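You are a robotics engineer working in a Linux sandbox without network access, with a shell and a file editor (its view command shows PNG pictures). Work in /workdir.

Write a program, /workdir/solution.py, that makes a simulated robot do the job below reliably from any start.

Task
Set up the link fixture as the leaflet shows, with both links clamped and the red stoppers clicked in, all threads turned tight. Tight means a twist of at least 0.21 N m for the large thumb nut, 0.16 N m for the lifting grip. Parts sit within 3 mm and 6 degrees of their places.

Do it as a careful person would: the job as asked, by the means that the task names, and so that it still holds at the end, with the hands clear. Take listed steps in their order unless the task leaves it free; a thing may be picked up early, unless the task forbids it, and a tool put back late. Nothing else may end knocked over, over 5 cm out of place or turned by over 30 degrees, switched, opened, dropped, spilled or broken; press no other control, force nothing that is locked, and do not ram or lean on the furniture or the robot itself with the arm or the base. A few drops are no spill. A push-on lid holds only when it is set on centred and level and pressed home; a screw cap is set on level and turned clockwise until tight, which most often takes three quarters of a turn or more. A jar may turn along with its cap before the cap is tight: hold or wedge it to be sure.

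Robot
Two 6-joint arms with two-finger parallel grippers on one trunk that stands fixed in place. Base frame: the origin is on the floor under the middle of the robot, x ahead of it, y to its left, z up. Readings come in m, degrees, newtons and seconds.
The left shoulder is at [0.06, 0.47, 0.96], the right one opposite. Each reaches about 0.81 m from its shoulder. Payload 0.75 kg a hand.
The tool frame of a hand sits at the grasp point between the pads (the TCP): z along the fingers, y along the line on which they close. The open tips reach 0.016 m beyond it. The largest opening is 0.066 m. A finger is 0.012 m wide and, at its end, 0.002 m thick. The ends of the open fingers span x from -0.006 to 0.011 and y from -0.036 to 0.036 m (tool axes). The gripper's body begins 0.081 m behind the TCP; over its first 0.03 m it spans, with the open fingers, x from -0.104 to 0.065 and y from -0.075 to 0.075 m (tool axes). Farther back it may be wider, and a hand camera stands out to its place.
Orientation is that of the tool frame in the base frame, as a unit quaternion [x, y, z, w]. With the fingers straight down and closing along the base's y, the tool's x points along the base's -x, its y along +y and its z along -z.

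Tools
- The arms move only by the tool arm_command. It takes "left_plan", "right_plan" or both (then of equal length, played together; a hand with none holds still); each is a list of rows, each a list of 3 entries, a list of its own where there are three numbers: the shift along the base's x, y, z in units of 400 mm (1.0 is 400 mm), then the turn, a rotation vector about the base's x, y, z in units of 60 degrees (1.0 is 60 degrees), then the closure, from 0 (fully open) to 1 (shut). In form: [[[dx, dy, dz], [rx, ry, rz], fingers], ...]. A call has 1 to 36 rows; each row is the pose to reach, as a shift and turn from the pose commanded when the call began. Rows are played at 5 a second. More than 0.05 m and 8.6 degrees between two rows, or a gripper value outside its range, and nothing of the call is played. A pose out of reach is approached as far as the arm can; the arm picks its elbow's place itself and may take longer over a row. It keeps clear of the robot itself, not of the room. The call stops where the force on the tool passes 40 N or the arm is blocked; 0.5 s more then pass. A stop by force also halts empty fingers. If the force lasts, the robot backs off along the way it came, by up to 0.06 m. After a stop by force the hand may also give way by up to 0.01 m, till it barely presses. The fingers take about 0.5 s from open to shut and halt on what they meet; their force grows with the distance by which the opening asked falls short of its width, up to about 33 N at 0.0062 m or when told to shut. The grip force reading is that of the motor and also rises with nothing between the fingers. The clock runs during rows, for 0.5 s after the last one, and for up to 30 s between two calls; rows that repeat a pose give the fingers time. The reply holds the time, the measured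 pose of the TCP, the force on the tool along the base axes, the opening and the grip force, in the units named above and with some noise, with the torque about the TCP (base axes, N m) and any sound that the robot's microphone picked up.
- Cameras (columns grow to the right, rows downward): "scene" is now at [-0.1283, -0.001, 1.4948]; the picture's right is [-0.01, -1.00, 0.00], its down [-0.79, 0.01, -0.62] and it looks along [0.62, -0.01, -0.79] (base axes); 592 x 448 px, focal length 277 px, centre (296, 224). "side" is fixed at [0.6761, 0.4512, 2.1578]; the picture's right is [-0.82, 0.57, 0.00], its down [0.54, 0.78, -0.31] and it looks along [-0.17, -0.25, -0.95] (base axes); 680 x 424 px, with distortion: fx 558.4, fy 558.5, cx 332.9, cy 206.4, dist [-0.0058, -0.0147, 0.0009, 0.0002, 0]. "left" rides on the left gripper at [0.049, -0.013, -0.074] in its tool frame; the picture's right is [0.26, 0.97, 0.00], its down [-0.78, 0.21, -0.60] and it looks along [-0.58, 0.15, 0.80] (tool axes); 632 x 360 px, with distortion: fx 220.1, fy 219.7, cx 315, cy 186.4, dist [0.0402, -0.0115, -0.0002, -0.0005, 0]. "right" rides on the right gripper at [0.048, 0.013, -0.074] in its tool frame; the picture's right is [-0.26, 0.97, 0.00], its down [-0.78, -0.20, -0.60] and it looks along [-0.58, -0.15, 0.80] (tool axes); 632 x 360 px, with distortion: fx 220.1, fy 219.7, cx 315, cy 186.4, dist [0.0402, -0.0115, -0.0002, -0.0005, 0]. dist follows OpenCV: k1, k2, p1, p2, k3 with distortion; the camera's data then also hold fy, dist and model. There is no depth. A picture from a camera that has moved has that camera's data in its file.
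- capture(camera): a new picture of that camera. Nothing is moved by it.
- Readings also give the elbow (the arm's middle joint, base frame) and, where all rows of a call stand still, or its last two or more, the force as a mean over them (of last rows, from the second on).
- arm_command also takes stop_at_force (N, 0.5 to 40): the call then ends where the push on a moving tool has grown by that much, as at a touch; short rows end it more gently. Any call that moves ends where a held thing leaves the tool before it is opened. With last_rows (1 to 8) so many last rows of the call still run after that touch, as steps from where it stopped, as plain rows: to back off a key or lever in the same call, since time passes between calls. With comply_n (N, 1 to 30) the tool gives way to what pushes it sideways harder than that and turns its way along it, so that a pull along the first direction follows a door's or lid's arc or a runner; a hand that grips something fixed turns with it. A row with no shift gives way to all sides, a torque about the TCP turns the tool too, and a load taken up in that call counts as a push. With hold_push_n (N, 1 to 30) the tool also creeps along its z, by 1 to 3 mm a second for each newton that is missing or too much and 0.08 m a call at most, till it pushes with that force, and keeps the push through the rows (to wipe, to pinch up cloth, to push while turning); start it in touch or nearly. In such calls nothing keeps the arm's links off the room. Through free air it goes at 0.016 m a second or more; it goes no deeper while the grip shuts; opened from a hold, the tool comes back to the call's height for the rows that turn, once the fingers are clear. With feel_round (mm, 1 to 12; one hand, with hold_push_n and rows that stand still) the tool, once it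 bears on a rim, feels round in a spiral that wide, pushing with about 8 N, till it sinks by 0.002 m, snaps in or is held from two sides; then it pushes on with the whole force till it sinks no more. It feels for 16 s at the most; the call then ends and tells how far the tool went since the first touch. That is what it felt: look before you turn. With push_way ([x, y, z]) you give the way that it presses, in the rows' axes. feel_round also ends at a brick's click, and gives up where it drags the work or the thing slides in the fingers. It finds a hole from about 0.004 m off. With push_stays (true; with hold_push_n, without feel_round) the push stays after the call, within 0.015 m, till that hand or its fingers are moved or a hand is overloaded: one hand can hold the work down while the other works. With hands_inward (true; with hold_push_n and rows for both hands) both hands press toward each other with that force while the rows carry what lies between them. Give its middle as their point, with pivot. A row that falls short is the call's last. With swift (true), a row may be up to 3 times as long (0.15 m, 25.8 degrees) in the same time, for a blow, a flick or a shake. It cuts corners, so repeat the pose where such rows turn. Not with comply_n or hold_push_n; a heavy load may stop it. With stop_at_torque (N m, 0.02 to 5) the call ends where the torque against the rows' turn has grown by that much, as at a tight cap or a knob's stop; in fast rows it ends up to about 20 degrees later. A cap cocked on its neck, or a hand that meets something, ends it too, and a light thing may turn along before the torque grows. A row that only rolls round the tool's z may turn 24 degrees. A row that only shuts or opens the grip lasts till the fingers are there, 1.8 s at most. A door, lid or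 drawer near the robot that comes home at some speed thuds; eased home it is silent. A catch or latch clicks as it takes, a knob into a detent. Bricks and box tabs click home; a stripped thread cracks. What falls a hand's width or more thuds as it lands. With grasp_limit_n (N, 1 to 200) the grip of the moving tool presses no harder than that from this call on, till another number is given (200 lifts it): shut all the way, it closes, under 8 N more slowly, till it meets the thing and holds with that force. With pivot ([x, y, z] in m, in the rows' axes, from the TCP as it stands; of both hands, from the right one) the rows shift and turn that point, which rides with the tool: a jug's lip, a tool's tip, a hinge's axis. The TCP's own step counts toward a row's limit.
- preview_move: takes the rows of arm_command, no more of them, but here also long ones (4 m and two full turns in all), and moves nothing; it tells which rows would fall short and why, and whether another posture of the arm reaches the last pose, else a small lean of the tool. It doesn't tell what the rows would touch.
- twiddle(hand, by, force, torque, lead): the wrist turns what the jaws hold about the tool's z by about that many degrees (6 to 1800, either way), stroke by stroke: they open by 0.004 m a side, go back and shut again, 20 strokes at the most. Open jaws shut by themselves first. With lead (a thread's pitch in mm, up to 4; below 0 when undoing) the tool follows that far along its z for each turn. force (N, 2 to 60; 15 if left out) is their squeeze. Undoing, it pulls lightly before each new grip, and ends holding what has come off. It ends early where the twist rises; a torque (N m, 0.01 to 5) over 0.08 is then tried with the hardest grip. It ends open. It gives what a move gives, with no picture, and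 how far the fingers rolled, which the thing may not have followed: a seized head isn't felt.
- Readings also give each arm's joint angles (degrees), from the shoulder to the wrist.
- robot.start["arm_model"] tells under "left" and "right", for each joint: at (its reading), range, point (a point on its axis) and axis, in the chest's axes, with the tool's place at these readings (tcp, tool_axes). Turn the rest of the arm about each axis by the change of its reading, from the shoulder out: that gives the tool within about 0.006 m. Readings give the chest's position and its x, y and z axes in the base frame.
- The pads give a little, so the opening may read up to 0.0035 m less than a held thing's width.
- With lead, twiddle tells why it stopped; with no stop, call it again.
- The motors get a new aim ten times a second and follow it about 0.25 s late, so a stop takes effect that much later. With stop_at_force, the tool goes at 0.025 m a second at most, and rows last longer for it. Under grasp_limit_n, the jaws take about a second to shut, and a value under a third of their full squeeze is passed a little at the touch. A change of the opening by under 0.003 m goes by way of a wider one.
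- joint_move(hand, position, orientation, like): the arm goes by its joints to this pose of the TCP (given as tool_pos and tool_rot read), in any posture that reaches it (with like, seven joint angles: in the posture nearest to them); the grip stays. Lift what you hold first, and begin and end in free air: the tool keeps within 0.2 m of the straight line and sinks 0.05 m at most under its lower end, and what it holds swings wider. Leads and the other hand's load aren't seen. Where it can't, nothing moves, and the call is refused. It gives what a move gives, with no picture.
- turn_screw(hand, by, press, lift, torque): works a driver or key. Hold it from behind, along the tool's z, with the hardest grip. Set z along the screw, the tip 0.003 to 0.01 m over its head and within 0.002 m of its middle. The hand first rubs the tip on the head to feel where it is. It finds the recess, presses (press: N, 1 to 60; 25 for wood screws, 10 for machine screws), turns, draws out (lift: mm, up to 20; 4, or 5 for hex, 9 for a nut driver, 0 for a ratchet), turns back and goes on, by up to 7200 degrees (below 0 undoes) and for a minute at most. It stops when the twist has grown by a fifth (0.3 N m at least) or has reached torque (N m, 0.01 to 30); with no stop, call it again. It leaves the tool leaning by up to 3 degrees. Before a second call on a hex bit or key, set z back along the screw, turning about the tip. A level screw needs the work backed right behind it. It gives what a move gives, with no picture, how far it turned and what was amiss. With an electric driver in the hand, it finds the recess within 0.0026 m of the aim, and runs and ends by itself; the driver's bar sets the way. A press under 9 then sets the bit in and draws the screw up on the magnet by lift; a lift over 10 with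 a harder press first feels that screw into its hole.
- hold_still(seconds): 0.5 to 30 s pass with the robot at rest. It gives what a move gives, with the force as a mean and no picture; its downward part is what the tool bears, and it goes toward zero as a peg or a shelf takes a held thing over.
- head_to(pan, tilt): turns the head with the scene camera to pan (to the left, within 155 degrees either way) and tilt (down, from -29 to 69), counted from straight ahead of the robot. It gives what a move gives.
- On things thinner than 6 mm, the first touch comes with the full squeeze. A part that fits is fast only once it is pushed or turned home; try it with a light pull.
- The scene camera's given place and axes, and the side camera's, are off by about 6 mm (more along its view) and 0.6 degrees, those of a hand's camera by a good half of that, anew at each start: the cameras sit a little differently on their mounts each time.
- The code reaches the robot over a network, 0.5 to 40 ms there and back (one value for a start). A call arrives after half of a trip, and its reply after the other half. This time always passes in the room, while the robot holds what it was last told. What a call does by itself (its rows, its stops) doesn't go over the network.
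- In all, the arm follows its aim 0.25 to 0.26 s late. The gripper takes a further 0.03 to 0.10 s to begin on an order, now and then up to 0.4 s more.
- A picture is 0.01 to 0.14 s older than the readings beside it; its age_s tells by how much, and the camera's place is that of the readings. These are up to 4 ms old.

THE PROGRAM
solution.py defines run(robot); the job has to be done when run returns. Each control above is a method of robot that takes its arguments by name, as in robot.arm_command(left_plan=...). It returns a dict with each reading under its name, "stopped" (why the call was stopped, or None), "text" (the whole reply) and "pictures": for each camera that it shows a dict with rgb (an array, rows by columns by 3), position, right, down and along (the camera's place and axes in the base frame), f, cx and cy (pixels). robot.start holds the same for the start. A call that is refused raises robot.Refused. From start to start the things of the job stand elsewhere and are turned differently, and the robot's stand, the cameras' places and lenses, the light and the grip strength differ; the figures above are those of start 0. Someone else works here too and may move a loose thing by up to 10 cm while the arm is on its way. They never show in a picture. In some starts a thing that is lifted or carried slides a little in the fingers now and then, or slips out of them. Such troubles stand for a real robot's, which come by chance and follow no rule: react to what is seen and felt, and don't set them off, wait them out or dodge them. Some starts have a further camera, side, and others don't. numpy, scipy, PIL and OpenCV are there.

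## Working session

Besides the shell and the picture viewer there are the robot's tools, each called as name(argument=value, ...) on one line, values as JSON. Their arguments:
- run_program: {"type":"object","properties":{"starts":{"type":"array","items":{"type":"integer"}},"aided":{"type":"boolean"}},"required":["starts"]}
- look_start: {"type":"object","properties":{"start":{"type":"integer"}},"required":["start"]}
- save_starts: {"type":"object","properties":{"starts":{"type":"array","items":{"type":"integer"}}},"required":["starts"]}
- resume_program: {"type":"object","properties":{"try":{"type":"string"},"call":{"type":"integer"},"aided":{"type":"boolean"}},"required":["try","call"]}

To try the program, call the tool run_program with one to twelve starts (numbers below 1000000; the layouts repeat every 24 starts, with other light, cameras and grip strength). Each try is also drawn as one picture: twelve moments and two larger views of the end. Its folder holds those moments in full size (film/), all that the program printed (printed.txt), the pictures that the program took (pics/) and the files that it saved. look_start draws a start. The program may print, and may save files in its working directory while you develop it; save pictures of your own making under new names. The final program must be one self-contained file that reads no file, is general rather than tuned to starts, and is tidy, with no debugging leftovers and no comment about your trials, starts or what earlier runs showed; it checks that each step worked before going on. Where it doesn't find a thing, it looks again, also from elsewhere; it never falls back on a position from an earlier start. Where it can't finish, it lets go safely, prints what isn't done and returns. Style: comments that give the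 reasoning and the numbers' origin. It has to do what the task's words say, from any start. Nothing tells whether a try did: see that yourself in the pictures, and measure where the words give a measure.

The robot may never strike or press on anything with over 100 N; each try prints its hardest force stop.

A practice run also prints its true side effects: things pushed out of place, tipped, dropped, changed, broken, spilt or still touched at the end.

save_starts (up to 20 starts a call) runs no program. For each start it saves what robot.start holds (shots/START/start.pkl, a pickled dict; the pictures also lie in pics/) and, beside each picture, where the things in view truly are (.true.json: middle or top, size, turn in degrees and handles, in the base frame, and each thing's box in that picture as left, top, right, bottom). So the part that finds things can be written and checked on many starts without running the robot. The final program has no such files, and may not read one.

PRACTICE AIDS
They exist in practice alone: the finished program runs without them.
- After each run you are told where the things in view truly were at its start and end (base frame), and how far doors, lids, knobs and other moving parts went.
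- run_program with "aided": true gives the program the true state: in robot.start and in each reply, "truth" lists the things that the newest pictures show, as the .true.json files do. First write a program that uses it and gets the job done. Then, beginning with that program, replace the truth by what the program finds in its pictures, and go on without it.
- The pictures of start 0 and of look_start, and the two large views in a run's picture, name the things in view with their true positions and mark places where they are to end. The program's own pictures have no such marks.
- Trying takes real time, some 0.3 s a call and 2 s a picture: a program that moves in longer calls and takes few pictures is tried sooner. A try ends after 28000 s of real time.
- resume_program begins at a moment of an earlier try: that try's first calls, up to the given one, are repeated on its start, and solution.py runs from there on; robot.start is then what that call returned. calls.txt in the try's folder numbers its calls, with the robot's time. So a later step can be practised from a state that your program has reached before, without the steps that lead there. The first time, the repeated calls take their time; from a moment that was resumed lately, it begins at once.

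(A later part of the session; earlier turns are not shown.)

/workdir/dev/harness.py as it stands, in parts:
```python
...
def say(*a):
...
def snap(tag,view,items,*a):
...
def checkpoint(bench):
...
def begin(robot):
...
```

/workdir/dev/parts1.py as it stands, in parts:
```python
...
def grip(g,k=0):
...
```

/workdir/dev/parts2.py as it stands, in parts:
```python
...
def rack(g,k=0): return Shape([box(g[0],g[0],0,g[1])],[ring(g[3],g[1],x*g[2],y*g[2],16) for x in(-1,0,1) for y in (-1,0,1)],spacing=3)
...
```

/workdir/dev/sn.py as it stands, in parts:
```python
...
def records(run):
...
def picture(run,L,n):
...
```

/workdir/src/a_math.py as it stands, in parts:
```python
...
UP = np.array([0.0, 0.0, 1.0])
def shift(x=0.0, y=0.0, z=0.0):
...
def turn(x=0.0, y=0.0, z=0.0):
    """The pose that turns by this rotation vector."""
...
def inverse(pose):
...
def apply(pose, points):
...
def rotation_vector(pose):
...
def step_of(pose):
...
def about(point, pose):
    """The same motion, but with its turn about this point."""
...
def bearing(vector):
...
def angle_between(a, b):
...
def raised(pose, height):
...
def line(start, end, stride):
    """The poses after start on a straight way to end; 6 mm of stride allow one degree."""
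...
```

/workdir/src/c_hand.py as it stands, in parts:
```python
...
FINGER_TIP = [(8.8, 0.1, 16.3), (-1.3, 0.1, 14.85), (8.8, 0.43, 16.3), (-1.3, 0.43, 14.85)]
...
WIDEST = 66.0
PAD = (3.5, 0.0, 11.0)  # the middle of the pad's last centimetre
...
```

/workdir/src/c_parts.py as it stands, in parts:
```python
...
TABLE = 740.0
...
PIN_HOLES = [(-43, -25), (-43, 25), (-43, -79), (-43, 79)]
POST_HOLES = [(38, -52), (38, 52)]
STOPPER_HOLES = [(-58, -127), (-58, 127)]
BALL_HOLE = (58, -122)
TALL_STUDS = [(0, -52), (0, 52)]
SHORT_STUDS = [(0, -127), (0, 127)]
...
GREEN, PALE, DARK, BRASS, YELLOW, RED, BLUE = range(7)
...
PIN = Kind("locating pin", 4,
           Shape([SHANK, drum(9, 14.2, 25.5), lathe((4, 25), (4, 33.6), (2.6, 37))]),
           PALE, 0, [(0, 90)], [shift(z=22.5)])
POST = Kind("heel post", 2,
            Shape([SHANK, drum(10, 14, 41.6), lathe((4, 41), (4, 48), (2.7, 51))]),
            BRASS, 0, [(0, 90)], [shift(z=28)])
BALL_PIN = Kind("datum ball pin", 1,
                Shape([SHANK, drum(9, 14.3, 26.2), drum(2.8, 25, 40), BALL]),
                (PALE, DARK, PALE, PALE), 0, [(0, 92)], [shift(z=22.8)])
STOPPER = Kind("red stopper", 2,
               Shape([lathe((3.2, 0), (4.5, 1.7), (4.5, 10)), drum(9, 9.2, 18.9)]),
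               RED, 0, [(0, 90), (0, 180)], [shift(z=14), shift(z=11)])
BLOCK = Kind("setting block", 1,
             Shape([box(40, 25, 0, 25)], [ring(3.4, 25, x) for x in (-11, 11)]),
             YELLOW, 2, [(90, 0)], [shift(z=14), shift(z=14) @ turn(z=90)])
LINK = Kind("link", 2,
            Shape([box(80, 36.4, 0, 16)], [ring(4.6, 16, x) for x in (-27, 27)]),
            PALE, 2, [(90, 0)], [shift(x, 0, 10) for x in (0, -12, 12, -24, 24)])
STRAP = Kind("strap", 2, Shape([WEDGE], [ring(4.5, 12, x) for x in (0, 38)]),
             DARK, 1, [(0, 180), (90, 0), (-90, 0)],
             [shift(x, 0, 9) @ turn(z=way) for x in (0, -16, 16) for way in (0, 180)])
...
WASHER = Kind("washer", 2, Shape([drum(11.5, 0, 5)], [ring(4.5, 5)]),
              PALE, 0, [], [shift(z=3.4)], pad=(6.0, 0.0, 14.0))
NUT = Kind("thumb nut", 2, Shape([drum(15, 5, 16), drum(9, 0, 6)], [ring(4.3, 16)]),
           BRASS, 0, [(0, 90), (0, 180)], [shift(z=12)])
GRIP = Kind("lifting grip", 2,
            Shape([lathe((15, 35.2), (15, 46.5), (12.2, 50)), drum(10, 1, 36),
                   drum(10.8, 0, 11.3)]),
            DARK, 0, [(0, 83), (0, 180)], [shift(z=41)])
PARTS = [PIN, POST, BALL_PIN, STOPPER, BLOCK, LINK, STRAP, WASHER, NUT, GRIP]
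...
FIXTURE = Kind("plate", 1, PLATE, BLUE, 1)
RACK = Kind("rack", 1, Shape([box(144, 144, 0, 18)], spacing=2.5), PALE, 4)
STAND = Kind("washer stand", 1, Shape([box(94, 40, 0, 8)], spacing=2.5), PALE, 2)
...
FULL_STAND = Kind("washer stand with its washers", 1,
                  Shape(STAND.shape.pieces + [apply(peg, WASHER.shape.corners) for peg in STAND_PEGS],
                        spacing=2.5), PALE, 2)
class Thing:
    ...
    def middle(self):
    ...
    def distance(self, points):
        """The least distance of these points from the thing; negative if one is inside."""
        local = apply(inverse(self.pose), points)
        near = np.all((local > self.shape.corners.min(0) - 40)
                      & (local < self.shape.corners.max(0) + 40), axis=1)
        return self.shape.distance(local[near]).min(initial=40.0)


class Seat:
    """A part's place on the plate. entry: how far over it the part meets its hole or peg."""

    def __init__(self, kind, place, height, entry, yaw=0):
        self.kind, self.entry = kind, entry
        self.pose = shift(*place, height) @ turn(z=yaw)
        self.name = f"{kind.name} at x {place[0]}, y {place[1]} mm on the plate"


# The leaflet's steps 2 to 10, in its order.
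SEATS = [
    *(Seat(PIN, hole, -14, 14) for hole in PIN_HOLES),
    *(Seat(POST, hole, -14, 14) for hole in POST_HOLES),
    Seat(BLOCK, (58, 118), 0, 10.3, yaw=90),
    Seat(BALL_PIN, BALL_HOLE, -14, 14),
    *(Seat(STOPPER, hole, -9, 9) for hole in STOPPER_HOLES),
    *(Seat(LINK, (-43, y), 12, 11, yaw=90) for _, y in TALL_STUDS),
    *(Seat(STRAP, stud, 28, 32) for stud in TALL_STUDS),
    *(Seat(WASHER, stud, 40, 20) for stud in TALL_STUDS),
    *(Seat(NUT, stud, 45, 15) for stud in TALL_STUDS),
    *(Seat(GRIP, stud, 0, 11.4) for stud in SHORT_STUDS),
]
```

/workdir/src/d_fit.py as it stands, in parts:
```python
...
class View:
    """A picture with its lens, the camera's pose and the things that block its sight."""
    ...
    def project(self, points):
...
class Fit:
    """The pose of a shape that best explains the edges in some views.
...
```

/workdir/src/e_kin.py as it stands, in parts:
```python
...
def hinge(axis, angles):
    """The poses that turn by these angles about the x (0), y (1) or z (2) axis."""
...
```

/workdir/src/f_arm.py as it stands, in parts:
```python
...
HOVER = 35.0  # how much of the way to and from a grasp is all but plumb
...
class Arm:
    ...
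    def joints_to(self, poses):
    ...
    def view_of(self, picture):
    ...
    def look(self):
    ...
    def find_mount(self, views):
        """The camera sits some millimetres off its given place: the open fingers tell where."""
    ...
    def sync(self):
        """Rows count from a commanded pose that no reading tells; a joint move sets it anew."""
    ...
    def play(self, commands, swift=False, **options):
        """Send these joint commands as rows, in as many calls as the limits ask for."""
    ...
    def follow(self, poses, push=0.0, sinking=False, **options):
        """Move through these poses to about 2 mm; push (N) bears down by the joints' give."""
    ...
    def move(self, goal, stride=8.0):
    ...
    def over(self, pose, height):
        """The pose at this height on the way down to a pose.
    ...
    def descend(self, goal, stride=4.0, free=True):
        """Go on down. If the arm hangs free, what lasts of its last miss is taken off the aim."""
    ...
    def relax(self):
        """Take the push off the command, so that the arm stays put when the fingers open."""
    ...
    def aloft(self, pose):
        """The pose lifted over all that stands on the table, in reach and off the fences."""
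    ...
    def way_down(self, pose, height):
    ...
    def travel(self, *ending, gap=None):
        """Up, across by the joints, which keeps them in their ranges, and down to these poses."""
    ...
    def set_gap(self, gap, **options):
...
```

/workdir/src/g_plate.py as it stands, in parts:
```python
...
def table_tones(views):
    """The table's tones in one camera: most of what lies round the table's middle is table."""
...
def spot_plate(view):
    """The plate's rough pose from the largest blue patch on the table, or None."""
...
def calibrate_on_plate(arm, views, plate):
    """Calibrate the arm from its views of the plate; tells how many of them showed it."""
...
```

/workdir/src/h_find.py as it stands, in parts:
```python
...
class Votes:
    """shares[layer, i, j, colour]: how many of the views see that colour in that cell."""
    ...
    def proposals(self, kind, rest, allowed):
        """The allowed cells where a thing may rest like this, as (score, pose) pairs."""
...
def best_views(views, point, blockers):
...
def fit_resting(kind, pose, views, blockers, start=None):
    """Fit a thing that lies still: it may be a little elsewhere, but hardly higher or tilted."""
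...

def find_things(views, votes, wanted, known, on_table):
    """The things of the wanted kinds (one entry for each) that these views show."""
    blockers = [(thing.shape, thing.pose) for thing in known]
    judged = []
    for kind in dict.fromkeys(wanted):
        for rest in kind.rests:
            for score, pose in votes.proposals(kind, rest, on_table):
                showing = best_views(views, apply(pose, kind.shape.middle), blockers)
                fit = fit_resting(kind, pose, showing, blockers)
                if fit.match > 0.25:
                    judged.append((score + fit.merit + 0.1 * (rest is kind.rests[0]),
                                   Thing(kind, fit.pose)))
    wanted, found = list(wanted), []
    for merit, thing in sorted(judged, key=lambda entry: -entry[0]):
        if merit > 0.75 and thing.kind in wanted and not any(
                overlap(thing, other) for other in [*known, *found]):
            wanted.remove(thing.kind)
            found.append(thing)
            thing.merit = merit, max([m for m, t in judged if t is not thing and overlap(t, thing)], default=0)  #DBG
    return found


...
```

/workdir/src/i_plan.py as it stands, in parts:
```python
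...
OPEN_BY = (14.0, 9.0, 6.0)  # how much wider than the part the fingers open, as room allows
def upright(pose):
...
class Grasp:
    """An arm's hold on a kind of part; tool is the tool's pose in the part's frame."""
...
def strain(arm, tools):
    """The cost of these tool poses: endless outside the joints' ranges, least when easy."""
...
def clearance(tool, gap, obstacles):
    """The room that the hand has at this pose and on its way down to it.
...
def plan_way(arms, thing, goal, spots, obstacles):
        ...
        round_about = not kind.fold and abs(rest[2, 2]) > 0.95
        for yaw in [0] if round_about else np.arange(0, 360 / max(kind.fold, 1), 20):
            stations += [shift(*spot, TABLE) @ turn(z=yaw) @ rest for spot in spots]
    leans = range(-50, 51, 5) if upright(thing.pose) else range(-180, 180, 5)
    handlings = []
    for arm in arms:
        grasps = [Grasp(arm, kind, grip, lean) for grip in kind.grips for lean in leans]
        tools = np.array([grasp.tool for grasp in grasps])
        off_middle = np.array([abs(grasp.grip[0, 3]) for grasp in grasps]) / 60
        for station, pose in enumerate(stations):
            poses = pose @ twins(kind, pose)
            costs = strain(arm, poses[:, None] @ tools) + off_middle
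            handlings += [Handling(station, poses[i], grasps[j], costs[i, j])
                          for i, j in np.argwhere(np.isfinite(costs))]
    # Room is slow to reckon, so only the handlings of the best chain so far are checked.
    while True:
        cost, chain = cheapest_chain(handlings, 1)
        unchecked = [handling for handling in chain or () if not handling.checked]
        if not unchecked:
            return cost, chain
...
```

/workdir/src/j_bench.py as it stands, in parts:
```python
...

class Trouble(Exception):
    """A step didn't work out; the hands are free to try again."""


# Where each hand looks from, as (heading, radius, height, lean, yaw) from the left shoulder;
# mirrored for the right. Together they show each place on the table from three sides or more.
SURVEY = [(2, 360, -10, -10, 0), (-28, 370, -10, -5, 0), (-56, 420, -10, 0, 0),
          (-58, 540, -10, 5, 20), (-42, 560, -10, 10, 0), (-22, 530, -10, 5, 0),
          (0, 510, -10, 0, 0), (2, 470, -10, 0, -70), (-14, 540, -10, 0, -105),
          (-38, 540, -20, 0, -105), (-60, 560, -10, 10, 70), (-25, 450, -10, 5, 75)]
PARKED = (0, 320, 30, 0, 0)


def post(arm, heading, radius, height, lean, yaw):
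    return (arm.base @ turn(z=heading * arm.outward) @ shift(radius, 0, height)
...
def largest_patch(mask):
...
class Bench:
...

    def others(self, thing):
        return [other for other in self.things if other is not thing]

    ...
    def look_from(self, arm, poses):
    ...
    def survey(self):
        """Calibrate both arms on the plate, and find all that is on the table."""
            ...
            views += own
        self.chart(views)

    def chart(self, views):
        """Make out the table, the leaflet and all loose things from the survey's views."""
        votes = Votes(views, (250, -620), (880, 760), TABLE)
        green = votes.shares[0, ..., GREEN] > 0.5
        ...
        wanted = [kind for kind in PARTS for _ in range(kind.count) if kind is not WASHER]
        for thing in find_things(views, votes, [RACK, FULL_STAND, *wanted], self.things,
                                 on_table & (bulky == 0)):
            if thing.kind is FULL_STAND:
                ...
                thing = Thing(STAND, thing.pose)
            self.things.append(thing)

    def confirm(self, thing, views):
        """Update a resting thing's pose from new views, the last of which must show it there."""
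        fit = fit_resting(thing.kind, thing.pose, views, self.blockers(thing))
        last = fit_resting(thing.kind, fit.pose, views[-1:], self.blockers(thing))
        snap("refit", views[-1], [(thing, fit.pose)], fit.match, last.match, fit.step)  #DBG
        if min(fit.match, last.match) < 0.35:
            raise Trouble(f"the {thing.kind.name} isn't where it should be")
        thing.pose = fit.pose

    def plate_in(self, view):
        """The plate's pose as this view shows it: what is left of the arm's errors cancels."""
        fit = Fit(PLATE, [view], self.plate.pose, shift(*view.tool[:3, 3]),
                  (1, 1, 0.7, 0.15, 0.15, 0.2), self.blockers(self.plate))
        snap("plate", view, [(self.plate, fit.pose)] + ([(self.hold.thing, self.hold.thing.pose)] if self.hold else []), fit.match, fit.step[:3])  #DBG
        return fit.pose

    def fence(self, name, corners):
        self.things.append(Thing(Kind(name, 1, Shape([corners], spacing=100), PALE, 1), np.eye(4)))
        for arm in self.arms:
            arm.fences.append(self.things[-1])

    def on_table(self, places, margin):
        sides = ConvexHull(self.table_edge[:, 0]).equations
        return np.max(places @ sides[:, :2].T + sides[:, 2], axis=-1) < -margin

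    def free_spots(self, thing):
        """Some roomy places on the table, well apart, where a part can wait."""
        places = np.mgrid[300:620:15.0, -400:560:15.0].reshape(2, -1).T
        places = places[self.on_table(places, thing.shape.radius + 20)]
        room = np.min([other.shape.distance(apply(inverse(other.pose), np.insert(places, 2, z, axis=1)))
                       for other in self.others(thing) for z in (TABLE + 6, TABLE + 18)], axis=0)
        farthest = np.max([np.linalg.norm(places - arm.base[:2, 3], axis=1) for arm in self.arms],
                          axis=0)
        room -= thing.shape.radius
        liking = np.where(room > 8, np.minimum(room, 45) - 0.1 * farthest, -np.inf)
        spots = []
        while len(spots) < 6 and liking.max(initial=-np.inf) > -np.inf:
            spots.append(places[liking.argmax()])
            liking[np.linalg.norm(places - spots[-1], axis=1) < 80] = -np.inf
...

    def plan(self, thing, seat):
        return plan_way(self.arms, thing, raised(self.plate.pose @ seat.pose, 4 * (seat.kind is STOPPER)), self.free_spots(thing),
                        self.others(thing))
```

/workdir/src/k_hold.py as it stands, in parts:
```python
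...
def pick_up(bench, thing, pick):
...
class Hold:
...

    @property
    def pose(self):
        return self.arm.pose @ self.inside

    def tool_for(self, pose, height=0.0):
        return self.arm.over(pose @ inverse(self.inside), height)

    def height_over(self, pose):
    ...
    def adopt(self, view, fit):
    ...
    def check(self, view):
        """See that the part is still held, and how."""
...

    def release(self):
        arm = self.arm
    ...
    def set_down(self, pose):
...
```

View /workdir/pics/a.png

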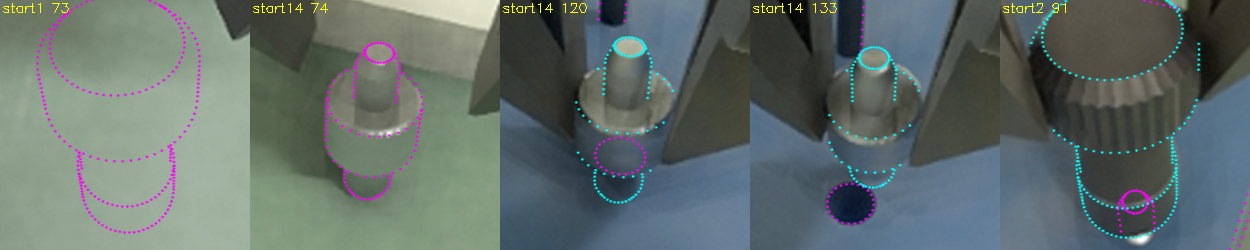

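```bash
cd /workdir && python - <<'EOF'
s=open('src/c_parts.py').read()
a=s.index('class Seat')
s=s[:a]+'''class Seat:
    """A part's place on the plate.

    entry: how far over it the part meets its hole or peg. let_go: how far over it the fingers
    open, because a thread begins there or because their tips would touch down.
    """

    def __init__(self, kind, place, height, entry, let_go=0.0, yaw=0):
        self.kind, self.entry, self.let_go = kind, entry, let_go
        self.pose = shift(*place, height) @ turn(z=yaw)
        self.name = f"{kind.name} at x {place[0]}, y {place[1]} mm on the plate"


# The leaflet's steps 2 to 10, in its order.
SEATS = [
    *(Seat(PIN, hole, -14, 14) for hole in PIN_HOLES),
    *(Seat(POST, hole, -14, 14) for hole in POST_HOLES),
    Seat(BLOCK, (58, 118), 0, 10.3, yaw=90),
    Seat(BALL_PIN, BALL_HOLE, -14, 14),
    *(Seat(STOPPER, hole, -9, 9, 4) for hole in STOPPER_HOLES),
    *(Seat(LINK, (-43, y), 12, 11, yaw=90) for _, y in TALL_STUDS),
    *(Seat(STRAP, stud, 28, 32) for stud in TALL_STUDS),
    *(Seat(WASHER, stud, 40, 20, 10) for stud in TALL_STUDS),
    *(Seat(NUT, stud, 45, 15, 5) for stud in TALL_STUDS),
    *(Seat(GRIP, stud, 0, 11.4, 4.5) for stud in SHORT_STUDS),
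]


'''
s=s.replace("[shift(z=3.4)], pad","[shift(z=-1.5), shift(z=3.4)], pad").replace("[shift(z=14), shift(z=11)]","[shift(z=13.5), shift(z=11)]")
s=s.replace("[shift(z=14), shift(z=14) @ turn(z=90)]","[shift(z=12), shift(z=12) @ turn(z=90)]")
open('src/c_parts.py','w').write(s)

s=open('src/i_plan.py').read()
s=s.replace("        off_middle = np.array([abs(grasp.grip[0, 3]) for grasp in grasps]) / 60\n","        # A kind's first grip is its best.\n        off_best = np.abs([(grasp.grip - kind.grips[0])[:3, 3] for grasp in grasps]) @ (0.02, 0, 0.2)\n").replace("+ off_middle","+ off_best")
open('src/i_plan.py','w').write(s)

s=open('src/h_find.py').read()
a=s.index('def find_things'); b=s.index('                showing = best_views')
s=s[:a]+'''def find_things(views, floors, wanted, known):
    """The things of the wanted kinds (one entry for each) that these views show.

    floors: the votes over each level that a thing may lie on, with the cells that it has.
    """
    blockers = [(thing.shape, thing.pose) for thing in known]
    judged = []
    for kind, (votes, allowed) in product(dict.fromkeys(wanted), floors):
        for rest in kind.rests:
            for score, pose in votes.proposals(kind, rest, allowed):
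'''+s[b:]
open('src/h_find.py','w').write(s)
s=open('src/a_math.py').read()
open('src/a_math.py','w').write("from itertools import product\n\n"+s)

s=open('src/j_bench.py').read()
a=s.index('class Trouble'); b=s.index('# Where each hand looks from')
s=s[:a]+s[b:]
s=s.replace('''find_things(views, votes, [RACK, FULL_STAND, *wanted], self.things,
                                 on_table & (bulky == 0)):''','''find_things(views, [(votes, on_table & (bulky == 0))],
                                 [RACK, FULL_STAND, *wanted], self.things):''')
s=s.replace('''            self.things.append(thing)

''','''            self.things.append(thing)
        return votes

    def look_round(self, place):
        """Close views of a place from three sides."""
        arm = min(self.arms, key=lambda arm: np.linalg.norm(place - arm.base[:2, 3]))
        poses = []
        for yaw in bearing(place - arm.base[:2, 3]) + np.array([-55, 0, 55]):
            choices = np.array([shift(*place, TABLE) @ turn(z=yaw) @ turn(y=-lean - 15)
                                @ shift(z=135) @ turn(y=195) for lean in (15, 0, 30, -15)])
            poses.append(choices[np.argmax(np.isfinite(strain(arm, choices)))])
        return self.look_from(arm, poses)

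    def inspect(self, place):
        """Bring the chart up to date round a place: things may have been moved or toppled."""
        views = self.look_round(place)
        for thing in self.loose:
            showing = best_views(views, thing.middle, self.blockers(thing))
            if len(showing) > 1 and np.linalg.norm(thing.middle[:2] - place) < NEARBY:
                if fit_resting(thing.kind, thing.pose, showing, self.blockers(thing)).match < 0.3:
                    say("gone", thing.kind.name, thing.middle)  #DBG
                    self.things.remove(thing)
        table = Votes(views, place - NEARBY, place + NEARBY, TABLE)
        floors = [(table, self.on_table(table.places, 0))]
        for thing in self.things:
            if thing.kind in (FIXTURE, RACK, STAND):
                top = apply(thing.pose, thing.shape.pieces[0])[:, 2].max()
                floors.append((Votes(views, place - NEARBY, place + NEARBY, top),
                               thing.gaps(table.places, top - 1) < 0))
        found = find_things(views, floors, self.missing, self.things)
        say("inspect", place, [kind.name for kind in self.missing])  #DBG
        for thing in found: snap("found", views[-1], [(thing, thing.pose)], thing.kind.name, thing.middle, angle_between(thing.pose[:3, 2], UP), thing.merit)  #DBG
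        self.things += found

    def inspect_strangers(self, votes):
        """Look closely at the largest patches that no known thing explains, while any is missing."""
        strange = votes.shares[1][..., [GREEN, BLUE]].sum(-1) < 0.5
        for thing in self.things:
            for height in (2, 10, 20, 40):
                strange &= thing.gaps(votes.places, TABLE + height) > 8
        strange &= self.on_table(votes.places, 4)
        for _ in range(6):
            if self.missing and strange.any():
                patch = largest_patch(strange)
                self.inspect(np.median(votes.places[patch], axis=0))
                strange &= ~patch

    def search(self):
        """Look for the missing parts all over the table, then on the plate and the rack."""
        views = [view for arm in self.arms
                 for view in self.look_from(arm, [post(arm, *place) for place in SURVEY])]
        self.inspect_strangers(Votes(views, *TABLE_BOUNDS, TABLE))
        for thing in self.things[:]:
            if self.missing and thing.kind in (FIXTURE, RACK):
                self.inspect(thing.middle[:2])

''',1)
s=s.replace("Votes(views, (250, -620), (880, 760), TABLE)","Votes(views, *TABLE_BOUNDS, TABLE)")
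s=s.replace("PARKED = (0, 320, 30, 0, 0)\n","PARKED = (0, 320, 30, 0, 0)\nTABLE_BOUNDS = (220, -620), (880, 760)  # what the hands can reach and see of it\nNEARBY = 150.0  # a moved part is within 100 mm of where it was\n")
s=s.replace("        self.chart(views)\n","        self.inspect_strangers(self.chart(views))\n")
s=s.replace('''    def others(self''','''    @property
    def missing(self):
        kinds = [thing.kind for thing in self.things]
        return [kind for kind in PARTS for _ in range(kind.count - kinds.count(kind))]

    def others(self''',1)
s=s.replace("[other.shape.distance(apply(inverse(other.pose), np.insert(places, 2, z, axis=1)))\n                       for other","[other.gaps(places, z)\n                       for other")
s=s.replace("raised(self.plate.pose @ seat.pose, 4 * (seat.kind is STOPPER)), self.free_spots(thing),\n                        self.others","raised(self.plate.pose @ seat.pose, seat.let_go),\n                        self.free_spots(thing), self.others")
open('src/j_bench.py','w').write(s)
s=open('src/c_parts.py').read()
s=s.replace('''        return self.shape.distance(local[near]).min(initial=40.0)
''','''        return self.shape.distance(local[near]).min(initial=40.0)

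    def gaps(self, places, z):
        """How far each of these (x, y) places lies outside the thing, at the height z."""
        points = np.insert(places, 2, z, axis=-1).reshape(-1, 3)
        return self.shape.distance(apply(inverse(self.pose), points)).reshape(places.shape[:-1])
''')
open('src/c_parts.py','w').write(s)
s=open('src/k_hold.py').read()
s=s.replace('''    def release(self):''','''    def check_resting(self, view, pose):
        """One picture can't tell nearer from higher; resting at the height of pose settles it."""
        sunk = np.clip(self.height_over(pose), -3, 20)
        self.adopt(view, self.fit(view, (2.5, 0.5, 0.3, 2, 3, 1), sunk))

    def release(self):''')
open('src/k_hold.py','w').write(s)
EOF
cat > src/l_mount.py <<'EOF'
# ----------------------------------------------------------------------------
# Fitting a held part to its seat, clicking it in, and turning it tight.
# ----------------------------------------------------------------------------

PITCH = 1.25  # of the M8 studs, in mm a turn
TIGHT = {NUT: 0.21, GRIP: 0.16}  # N m, from the task


def insert(hold, seat, place):
    """Lower the part into its hole or onto its pegs; a miss is lifted and aimed anew."""
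    bench, arm = hold.bench, hold.arm
    mouth = raised(place, seat.entry)
    # 18 mm leave room for a part that has slid down in the fingers on the way.
    arm.travel(*arm.way_down(hold.tool_for(bench.plate.pose @ mouth), 18))
    for attempt in range(7):
        view = arm.look()
        hold.check(view)
        plate = bench.plate_in(view)
        # If two true aims missed, the next ones ring the place.
        astray = turn(z=144 * attempt)[:3, 0] * 1.3 * (attempt > 1)
        aim = shift(*astray) @ plate @ mouth
        arm.descend(hold.tool_for(aim, 6))
        arm.descend(hold.tool_for(aim, -6.5), stride=3)
        say("probe", hold.height_over(aim))  #DBG
        if hold.height_over(aim) < -2.5:
            bottom = seat.let_go - 4
            if bottom < seat.entry - 10:
                arm.descend(raised(hold.tool_for(plate @ place), bottom), free=False)
                say("lowered", hold.height_over(plate @ place))  #DBG
            if hold.height_over(plate @ place) < seat.let_go + 3:
                return
        elif hold.slid or attempt:
            hold.check_resting(arm.look(), aim)
        way = arm.way_down(hold.tool_for(aim), 14)
        arm.follow(line(arm.pose, raised(arm.pose, (way[0] - arm.pose)[2, 3]), 8) + way)
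    raise Trouble(f"the {seat.name} wouldn't go in")


def height_seen(bench, arm, thing):
    """How high the camera sees a part over its seat."""
    view = arm.look()
    place = inverse(bench.plate.pose) @ thing.pose
    place[2, 3] = thing.seat.pose[2, 3]
    home = bench.plate_in(view) @ place
    fit = max((Fit(thing.shape, [view], raised(home, height), home, (0.4, 0.4, 2, 1, 1, 1),
                   bench.blockers(thing)) for height in (0, 2.5, 5, 8)), key=lambda fit: fit.match)
    snap("seated", view, [(thing, fit.pose)], fit.match, step_of(inverse(home) @ fit.pose))  #DBG
    if fit.match < 0.3:
        raise Trouble(f"the {thing.seat.name} isn't to be seen in its place")
    return (fit.pose - home)[2, 3]


def click_in(arm, thing):
    """Press on the stopper's cap with the shut fingertips till it is heard to snap."""
    top = apply(thing.pose, UP * thing.shape.corners[:, 2].max())
    tool = shift(*top - apply(arm.pose, FINGER_TIP[0])) @ arm.pose
    for push in (6, 12, 18):
        if "snap" not in arm.heard:
            arm.set_gap(0)
            arm.follow(arm.way_down(tool, 7))
            arm.descend(raised(tool, -1.5))
            arm.follow([arm.pose], push=push, sinking=True)
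            say("pressed", (arm.pose - tool)[:3, 3], arm.force)  #DBG
            arm.move(raised(tool, HOVER))
    if "snap" not in arm.heard:
        raise Trouble(f"the {thing.seat.name} didn't click in")
    arm.set_gap(WIDEST / 2)


def sweep(grasp, place, obstacles):
    """The tool's poses, 8 degrees apart, along the longest clockwise turn with this grasp."""
    yaws = bearing(place - grasp.arm.base[:3, 3]) + np.arange(104, -105, -8)
    tools = shift(*place) @ hinge(2, yaws) @ grasp.tool
    free = [np.isfinite(cost) and clearance(tool, grasp.width + OPEN_BY[0], obstacles) > 3
            for tool, cost in zip(tools, strain(grasp.arm, tools))]
    return tools[largest_patch([free])[0]]


def screw_down(bench, arm, thing):
    """Turn a threaded part stroke by stroke, swinging the leaning hand round its stud."""
    kind, home = thing.kind, (bench.plate.pose @ thing.seat.pose)[:3, 3]
    grasps = [Grasp(arm, kind, kind.grips[0], lean) for lean in range(0, 51, 5)]
    ways = [sweep(grasp, home, bench.others(thing)) for grasp in grasps]
    way, grasp = max(zip(ways, grasps), key=lambda pair: len(pair[0]) - pair[1].lean / 5)
    gap = grasp.width + OPEN_BY[0]
    height = height_seen(bench, arm, thing)
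    say("sweep", grasp.lean, len(way))  #DBG
    arm.travel(*arm.way_down(raised(way[0], height), 6), gap=gap)
    while height > -2 * PITCH:
        arm.descend(raised(way[0], max(height, 0)))
        arm.set_gap(0)
        if abs(arm.gap - grasp.width) > 4:
            raise Trouble(f"the fingers didn't close on the {thing.seat.name}")
        try:
            arm.follow(raised(way[1:], max(height, 0)), push=1, stop_at_torque=0.12)
        except Trouble:
            break
        say("stroke", height, apply(arm.pose, PAD) - apply(way[0], PAD), arm.force, arm.reading[arm.side + "_torque"][2])  #DBG
        height -= PITCH * 8 * (len(way) - 1) / 360
        arm.relax()
        arm.set_gap(gap)
        arm.follow([*raised(way[-2::-2], max(height, 0) + 12),
                    arm.over(raised(way[0], max(height, 0)), 6)], swift=True)
    say("snug", height, arm.reading[arm.side + "_torque"][2], arm.gap)  #DBG
    arm.set_gap(gap)
    arm.move(raised(arm.pose, HOVER))
    arm.sync()
    height = height_seen(bench, arm, thing)
    k = max(0, len(way) // 2 - 2)
    arm.travel(*arm.way_down(raised(way[k], height), 6), gap=gap)
    arm.descend(raised(way[k], height))
    arm.set_gap(0)
    start, base = arm.pose, arm.command - arm.joints
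    for angle in range(3, 31, 3):
        arm.play([base + arm.joints_to(about(home, turn(z=-angle)) @ start)] * 3)
        say("tight", angle, rotation_vector(arm.pose @ inverse(start))[2], arm.reading[arm.side + "_torque"][2], apply(arm.pose, PAD) - apply(start, PAD), arm.gap, arm.reading[arm.side + "_grip_force"])  #DBG
    arm.set_gap(gap)
    arm.move(raised(arm.pose, HOVER))


def mount(hold, seat, pose):
    bench, arm, thing = hold.bench, hold.arm, hold.thing
    place = raised(inverse(bench.plate.pose) @ pose, -seat.let_go)
    arm.heard = ""
    insert(hold, seat, place)
    hold.release()
    thing.pose, thing.seat = bench.plate.pose @ place, seat
    arm.move(raised(arm.pose, HOVER))
    if thing.kind is STOPPER:
        height_seen(bench, arm, thing)
        click_in(arm, thing)
    if thing.kind in TIGHT:
        screw_down(bench, arm, thing)
    if height_seen(bench, arm, thing) > 2.5:
        raise Trouble(f"the {seat.name} sits too high")


EOF
cat > src/m_job.py <<'EOF'
# ----------------------------------------------------------------------------
# The job.
# ----------------------------------------------------------------------------

def free_hand(bench):
    """After a trouble: put back what is still held, open the fingers and lift the hand."""
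    arm, hold = bench.working, bench.hold
    if hold and arm.gap > 2:
        hold.set_down(hold.origin)
    elif arm.closure == 1 and arm.gap > 2:
        arm.set_gap(arm.gap + OPEN_BY[1])
    arm.load, bench.hold = np.zeros((0, 3)), None
    arm.travel(arm.aloft(raised(arm.pose, 10)))
    arm.sync()


def fill(bench, seat):
    """Get a part into this seat, one grasp at a time; each is planned from what is then known."""
    for _ in range(12):
        if not any(thing.kind is seat.kind for thing in bench.loose):
            bench.search()
        plans = [(*bench.plan(thing, seat), thing) for thing in bench.loose if thing.kind is seat.kind]
        if not plans:
            raise Trouble(f"no {seat.kind.name} was found")
        cost, chain, thing = min(plans, key=lambda plan: plan[0])
        if not chain:
            raise Trouble(f"no grasp reaches the {seat.kind.name}")
        say("==", seat.name, cost, [(h.grasp.arm.side, h.grasp.lean) for h in chain[::2]], thing.middle); checkpoint(bench)  #DBG
        try:
            hold = pick_up(bench, thing, chain[0])
            if len(chain) == 2:
                return mount(hold, seat, chain[1].pose)
            hold.set_down(chain[1].pose)
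        except Trouble as trouble:
            say("TROUBLE", str(trouble)[:75])  #DBG
            dropped = bench.hold and bench.working.gap < 2
            place = bench.working.pose[:2, 3]
            free_hand(bench)
            bench.things.remove(thing)
            bench.inspect(place if dropped else thing.middle[:2])
    raise Trouble(f"twelve grasps didn't get the {seat.name} in")


EOF
cat > dev/exp12.py <<'EOF'
def run(robot):
    t0=time.time(); bench=begin(robot)
    try:
        for seat in SEATS:
            if not any(t.seat is seat for t in bench.things):
                try: fill(bench,seat)
                except Trouble as e:
                    say('GAVEUP',e)
                    if bench.hold or seat.kind in (PIN,POST,LINK,STRAP,WASHER): break
    except Exception: say('CRASH',traceback.format_exc()[-600:])
    checkpoint(bench); say('end wall',time.time()-t0)
EOF
cat > dev/det4.py <<'EOF'
from sn import *
class R: pass
def load(run,chart=True):
    L=records(run); r=R(); r.start=dict(L[0]['r']); r.start['pictures']={c:{**p,'rgb':np.zeros((360,632,3))} for c,p in r.start['pictures'].items()}
    caps=[l for l in L if l.get('name')=='capture'][:31]; P=lambda c:[picture(run,L,l['n']) for l in caps if l['kw']['camera']==c]
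    b=Bench(r); b.plate=Thing(FIXTURE,spot_plate(View(P('scene')[0]))); V=[]
    for a in b.arms:
        vs=[a.view_of(p) for p in P(a.side)]; a.find_mount(vs[:3]); a.table_tones=table_tones(vs[:12]); calibrate_on_plate(a,vs,b.plate.pose); V+=vs
    if chart: b.votes=b.chart(V)
    return b,V
if __name__=='__main__':
  for run in sys.argv[1:]:
    t=time.time(); b,V=load(run); print(run,[k.name for k in b.missing],round(time.time()-t,1),' | '.join('%s %d %d t%d %.2f/%.2f'%(th.kind.name[-6:],*th.middle[:2],angle_between(th.pose[:3,2],UP),*th.merit) for th in b.things if hasattr(th,'merit') and (th.merit[0]<1.0 or th.merit[0]-th.merit[1]<0.1 or not upright(th.pose))))
    b.inspect=lambda p:print('  inspect',p,end=''); t=time.time(); b.inspect_strangers(b.votes); print(' %.1f'%(time.time()-t))
EOF
cd dev; export OMP_NUM_THREADS=1 OPENBLAS_NUM_THREADS=1; echo 'say=snap=lambda *a:None' >> lib.py; python - <<'EOF'
from det4 import *
b,V=load('009_start0'); b.inspect=lambda p:print('  inspect',p,end=''); t=time.time(); b.inspect_strangers(b.votes); print(time.time()-t)
p=np.array([442.,-370,764])
for v in best_views(V,p,[]):
    x,y=np.int32(v.project(p)); print(v.tones[y,x]-v.arm.table_tones,v.rgb[y,x])
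for k in (STOPPER,POST,NUT):
  for th in b.loose:
    if th.kind is k:
        p=th.middle+(0,6,6); v=best_views(V,p,[])[0]; x,y=np.int32(v.project(p)); print(k.name,v.tones[y,x]-v.arm.table_tones)
EOF
```

```text
  inspect [ 442. -371.]  inspect [760. 355.]  inspect [724. 151.]  inspect [ 322. -374.]  inspect [467.5 613. ]  inspect [478. 367.]5.104632377624512
[ 0.55  0.14 -0.66] [255. 252.  92.]
[ 0.47  0.22 -0.47] [255. 232. 103.]
[ 0.46  0.23 -0.93] [255. 229.  63.]
[ 0.52  0.17 -0.62] [255. 244.  93.]
red stopper [-1.35  1.36 -0.28]
red stopper [-0.87  1.33 -0.12]
heel post [-0.07  0.3  -0.43]
heel post [-0.26  0.35 -0.49]
thumb nut [-0.02  0.32 -0.44]
thumb nut [ 0.26  0.29 -0.31]
```

```bash
cd /workdir && wc -l src/*.py dev/harness.py dev/exp12.py build.py && cat src/a_math.py src/c_parts.py
```

```text
   91 src/a_math.py
   92 src/b_shape.py
   42 src/c_hand.py
  151 src/c_parts.py
  182 src/d_fit.py
   60 src/e_kin.py
  232 src/f_arm.py
   79 src/g_plate.py
  139 src/h_find.py
  117 src/i_plan.py
  220 src/j_bench.py
  105 src/k_hold.py
  137 src/l_mount.py
   43 src/m_job.py
   51 dev/harness.py
   11 dev/exp12.py
    9 build.py
 1761 total
from itertools import product

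import cv2
import numpy as np
from scipy.optimize import least_squares
from scipy.spatial import ConvexHull
from scipy.spatial.transform import Rotation

# ----------------------------------------------------------------------------
# Geometry. Lengths are in mm and angles in degrees; a pose is a 4 x 4 matrix.
# ----------------------------------------------------------------------------

UP = np.array([0.0, 0.0, 1.0])


def shift(x=0.0, y=0.0, z=0.0):
    pose = np.eye(4)
    pose[:3, 3] = x, y, z
    return pose


def turn(x=0.0, y=0.0, z=0.0):
    """The pose that turns by this rotation vector."""
    pose = np.eye(4)
    pose[:3, :3] = cv2.Rodrigues(np.radians([x, y, z]))[0]
    return pose


def inverse(pose):
    back = np.eye(4)
    back[:3, :3] = pose[:3, :3].T
    back[:3, 3] = -pose[:3, 3] @ pose[:3, :3]
    return back


def apply(pose, points):
    return np.asarray(points, float) @ pose[:3, :3].T + pose[:3, 3]


def rotation_vector(pose):
    return Rotation.from_matrix(pose[:3, :3]).as_rotvec(degrees=True)


def motion(step):
    """The pose for six numbers: a shift, then a rotation vector."""
    return shift(*step[:3]) @ turn(*step[3:])


def step_of(pose):
    return np.r_[pose[:3, 3], rotation_vector(pose)]


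def about(point, pose):
    """The same motion, but with its turn about this point."""
    return shift(*point) @ pose @ shift(*-np.asarray(point, float))


def unit(vectors):
    vectors = np.asarray(vectors, float)
    return vectors / (np.linalg.norm(vectors, axis=-1, keepdims=True) + 1e-12)


def bearing(vector):
    return np.degrees(np.arctan2(vector[1], vector[0]))


def angle_between(a, b):
    return np.degrees(np.arccos(np.clip(unit(a) @ unit(b), -1, 1)))


def wrap(angle, period=360.0):
    return (angle + period / 2) % period - period / 2


def swing(a, b):
    """The shortest turn that takes direction a to direction b."""
    return turn(*unit(np.cross(a, b)) * angle_between(a, b))


def raised(pose, height):
    return shift(z=height) @ pose


def line(start, end, stride):
    """The poses after start on a straight way to end; 6 mm of stride allow one degree."""
    move, rotation = (end - start)[:3, 3], rotation_vector(inverse(start) @ end)
    count = int(max(np.linalg.norm(move), 6 * np.linalg.norm(rotation)) / stride) + 1
    return [shift(*move * share) @ start @ turn(*rotation * share)
            for share in np.arange(1, count + 1) / count]


# ----------------------------------------------------------------------------
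# The fixture and its parts. Sizes were measured by fitting these shapes to
# close-up pictures; a part's frame lies under its middle when it stands upright.
# ----------------------------------------------------------------------------

TABLE = 740.0
PLATE_SIZE = (160.0, 296.0, 20.0)
PLATE_TOP = TABLE + 23  # it stands on low feet
PIN_HOLES = [(-43, -25), (-43, 25), (-43, -79), (-43, 79)]
POST_HOLES = [(38, -52), (38, 52)]
STOPPER_HOLES = [(-58, -127), (-58, 127)]
BALL_HOLE = (58, -122)
TALL_STUDS = [(0, -52), (0, 52)]
SHORT_STUDS = [(0, -127), (0, 127)]
DOWELS = [(58, 107), (58, 129)]


def drum(radius, bottom, top):
    return lathe((radius, bottom), (radius, top))


PLATE = Shape(
    [box(*PLATE_SIZE[:2], -PLATE_SIZE[2], 0)]
    + [lathe((3.6, -1), (3.6, 57.5), (2.4, 60), x=x, y=y) for x, y in TALL_STUDS]
    + [lathe((4, -1), (4, 9), (2.8, 11.4), x=x, y=y) for x, y in SHORT_STUDS]
    + [lathe((3.1, -1), (3.1, 6.5), (1.9, 10.3), x=x, y=y) for x, y in DOWELS],
    [ring(5, 0, x, y, 24) for x, y in [*PIN_HOLES, *POST_HOLES, *STOPPER_HOLES, BALL_HOLE]]
    + [np.array([(-77.5, -60, 0.2), (-72.4, -60, 0.2), (-72.4, 60, 0.2), (-77.5, 60, 0.2)])],
    spacing=2.5)

SHANK = lathe((4, 0), (4.9, 1.8), (4.9, 15))
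BALL = lathe(*[(8.1 * np.cos(angle), 42.9 + 8.1 * np.sin(angle))
               for angle in np.radians(np.arange(-78.75, 90, 11.25))])
WEDGE = [(x, y, z) for y in (-12, 12)
         for x, z in ((49.8, 0), (49.8, 12), (-34, 12), (-52.3, 4.5), (-52.3, 0))]

GREEN, PALE, DARK, BRASS, YELLOW, RED, BLUE = range(7)


class Kind:
    """A sort of thing.

    colours: one for each piece of the shape. fold: how many turns about its z leave it the
    same, 0 for any. rests: the turns (about x, y) from upright in which it can lie still.
    grips: where the pads may hold it, as poses whose y is the line on which they close.
    """

    def __init__(self, name, count, shape, colours, fold, rests=(), grips=(), pad=PAD):
        self.name, self.count, self.shape, self.fold = name, count, shape, fold
        self.colours = np.broadcast_to(colours, len(shape.pieces))
        self.grips, self.pad = grips, pad
        self.rests = []
        for tilt in [(0, 0), *rests]:
            x, y, _ = apply(turn(*tilt), shape.middle)
            self.rests.append(shift(-x, -y, -apply(turn(*tilt), shape.corners)[:, 2].min())
                              @ turn(*tilt))


# A grip lies some 9 mm over the face that the part is set down on, so the tips stay clear.
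PIN = Kind("locating pin", 4,
           Shape([SHANK, drum(9, 14.2, 25.5), lathe((4, 25), (4, 33.6), (2.6, 37))]),
           PALE, 0, [(0, 90)], [shift(z=22.5)])
POST = Kind("heel post", 2,
            Shape([SHANK, drum(10, 14, 41.6), lathe((4, 41), (4, 48), (2.7, 51))]),
            BRASS, 0, [(0, 90)], [shift(z=28)])
BALL_PIN = Kind("datum ball pin", 1,
                Shape([SHANK, drum(9, 14.3, 26.2), drum(2.8, 25, 40), BALL]),
                (PALE, DARK, PALE, PALE), 0, [(0, 92)], [shift(z=22.8)])
STOPPER = Kind("red stopper", 2,
               Shape([lathe((3.2, 0), (4.5, 1.7), (4.5, 10)), drum(9, 9.2, 18.9)]),
               RED, 0, [(0, 90), (0, 180)], [shift(z=13.5), shift(z=11)])
BLOCK = Kind("setting block", 1,
             Shape([box(40, 25, 0, 25)], [ring(3.4, 25, x) for x in (-11, 11)]),
             YELLOW, 2, [(90, 0)], [shift(z=12), shift(z=12) @ turn(z=90)])
LINK = Kind("link", 2,
            Shape([box(80, 36.4, 0, 16)], [ring(4.6, 16, x) for x in (-27, 27)]),
            PALE, 2, [(90, 0)], [shift(x, 0, 10) for x in (0, -12, 12, -24, 24)])
STRAP = Kind("strap", 2, Shape([WEDGE], [ring(4.5, 12, x) for x in (0, 38)]),
             DARK, 1, [(0, 180), (90, 0), (-90, 0)],
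             [shift(x, 0, 9) @ turn(z=way) for x in (0, -16, 16) for way in (0, 180)])
# The washer is so low that only a corner of each fingertip can hold it.
WASHER = Kind("washer", 2, Shape([drum(11.5, 0, 5)], [ring(4.5, 5)]),
              PALE, 0, [], [shift(z=-1.5), shift(z=3.4)], pad=(6.0, 0.0, 14.0))
NUT = Kind("thumb nut", 2, Shape([drum(15, 5, 16), drum(9, 0, 6)], [ring(4.3, 16)]),
           BRASS, 0, [(0, 90), (0, 180)], [shift(z=12)])
GRIP = Kind("lifting grip", 2,
            Shape([lathe((15, 35.2), (15, 46.5), (12.2, 50)), drum(10, 1, 36),
                   drum(10.8, 0, 11.3)]),
            DARK, 0, [(0, 83), (0, 180)], [shift(z=41)])
PARTS = [PIN, POST, BALL_PIN, STOPPER, BLOCK, LINK, STRAP, WASHER, NUT, GRIP]

# These stay where they are. The washers wait on the two pegs of the stand.
FIXTURE = Kind("plate", 1, PLATE, BLUE, 1)
RACK = Kind("rack", 1, Shape([box(144, 144, 0, 18)], spacing=2.5), PALE, 4)
STAND = Kind("washer stand", 1, Shape([box(94, 40, 0, 8)], spacing=2.5), PALE, 2)
STAND_PEGS = [shift(x, 0, 16) for x in (-28, 28)]
FULL_STAND = Kind("washer stand with its washers", 1,
                  Shape(STAND.shape.pieces + [apply(peg, WASHER.shape.corners) for peg in STAND_PEGS],
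                        spacing=2.5), PALE, 2)


class Thing:
    def __init__(self, kind, pose):
        self.kind, self.shape, self.pose = kind, kind.shape, pose
        self.seat = None

    @property
    def middle(self):
        return apply(self.pose, self.shape.middle)

    def distance(self, points):
        """The least distance of these points from the thing; negative if one is inside."""
        local = apply(inverse(self.pose), points)
        near = np.all((local > self.shape.corners.min(0) - 40)
                      & (local < self.shape.corners.max(0) + 40), axis=1)
        return self.shape.distance(local[near]).min(initial=40.0)

    def gaps(self, places, z):
        """How far each of these (x, y) places lies outside the thing, at the height z."""
        points = np.insert(places, 2, z, axis=-1).reshape(-1, 3)
        return self.shape.distance(apply(inverse(self.pose), points)).reshape(places.shape[:-1])


class Seat:
    """A part's place on the plate.

    entry: how far over it the part meets its hole or peg. let_go: how far over it the fingers
    open, because a thread begins there or because their tips would touch down.
    """

    def __init__(self, kind, place, height, entry, let_go=0.0, yaw=0):
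        self.kind, self.entry, self.let_go = kind, entry, let_go
        self.pose = shift(*place, height) @ turn(z=yaw)
        self.name = f"{kind.name} at x {place[0]}, y {place[1]} mm on the plate"


# The leaflet's steps 2 to 10, in its order.
SEATS = [
    *(Seat(PIN, hole, -14, 14) for hole in PIN_HOLES),
    *(Seat(POST, hole, -14, 14) for hole in POST_HOLES),
    Seat(BLOCK, (58, 118), 0, 10.3, yaw=90),
    Seat(BALL_PIN, BALL_HOLE, -14, 14),
    *(Seat(STOPPER, hole, -9, 9, 4) for hole in STOPPER_HOLES),
    *(Seat(LINK, (-43, y), 12, 11, yaw=90) for _, y in TALL_STUDS),
    *(Seat(STRAP, stud, 28, 32) for stud in TALL_STUDS),
    *(Seat(WASHER, stud, 40, 20, 10) for stud in TALL_STUDS),
    *(Seat(NUT, stud, 45, 15, 5) for stud in TALL_STUDS),
    *(Seat(GRIP, stud, 0, 11.4, 4.5) for stud in SHORT_STUDS),
]
```

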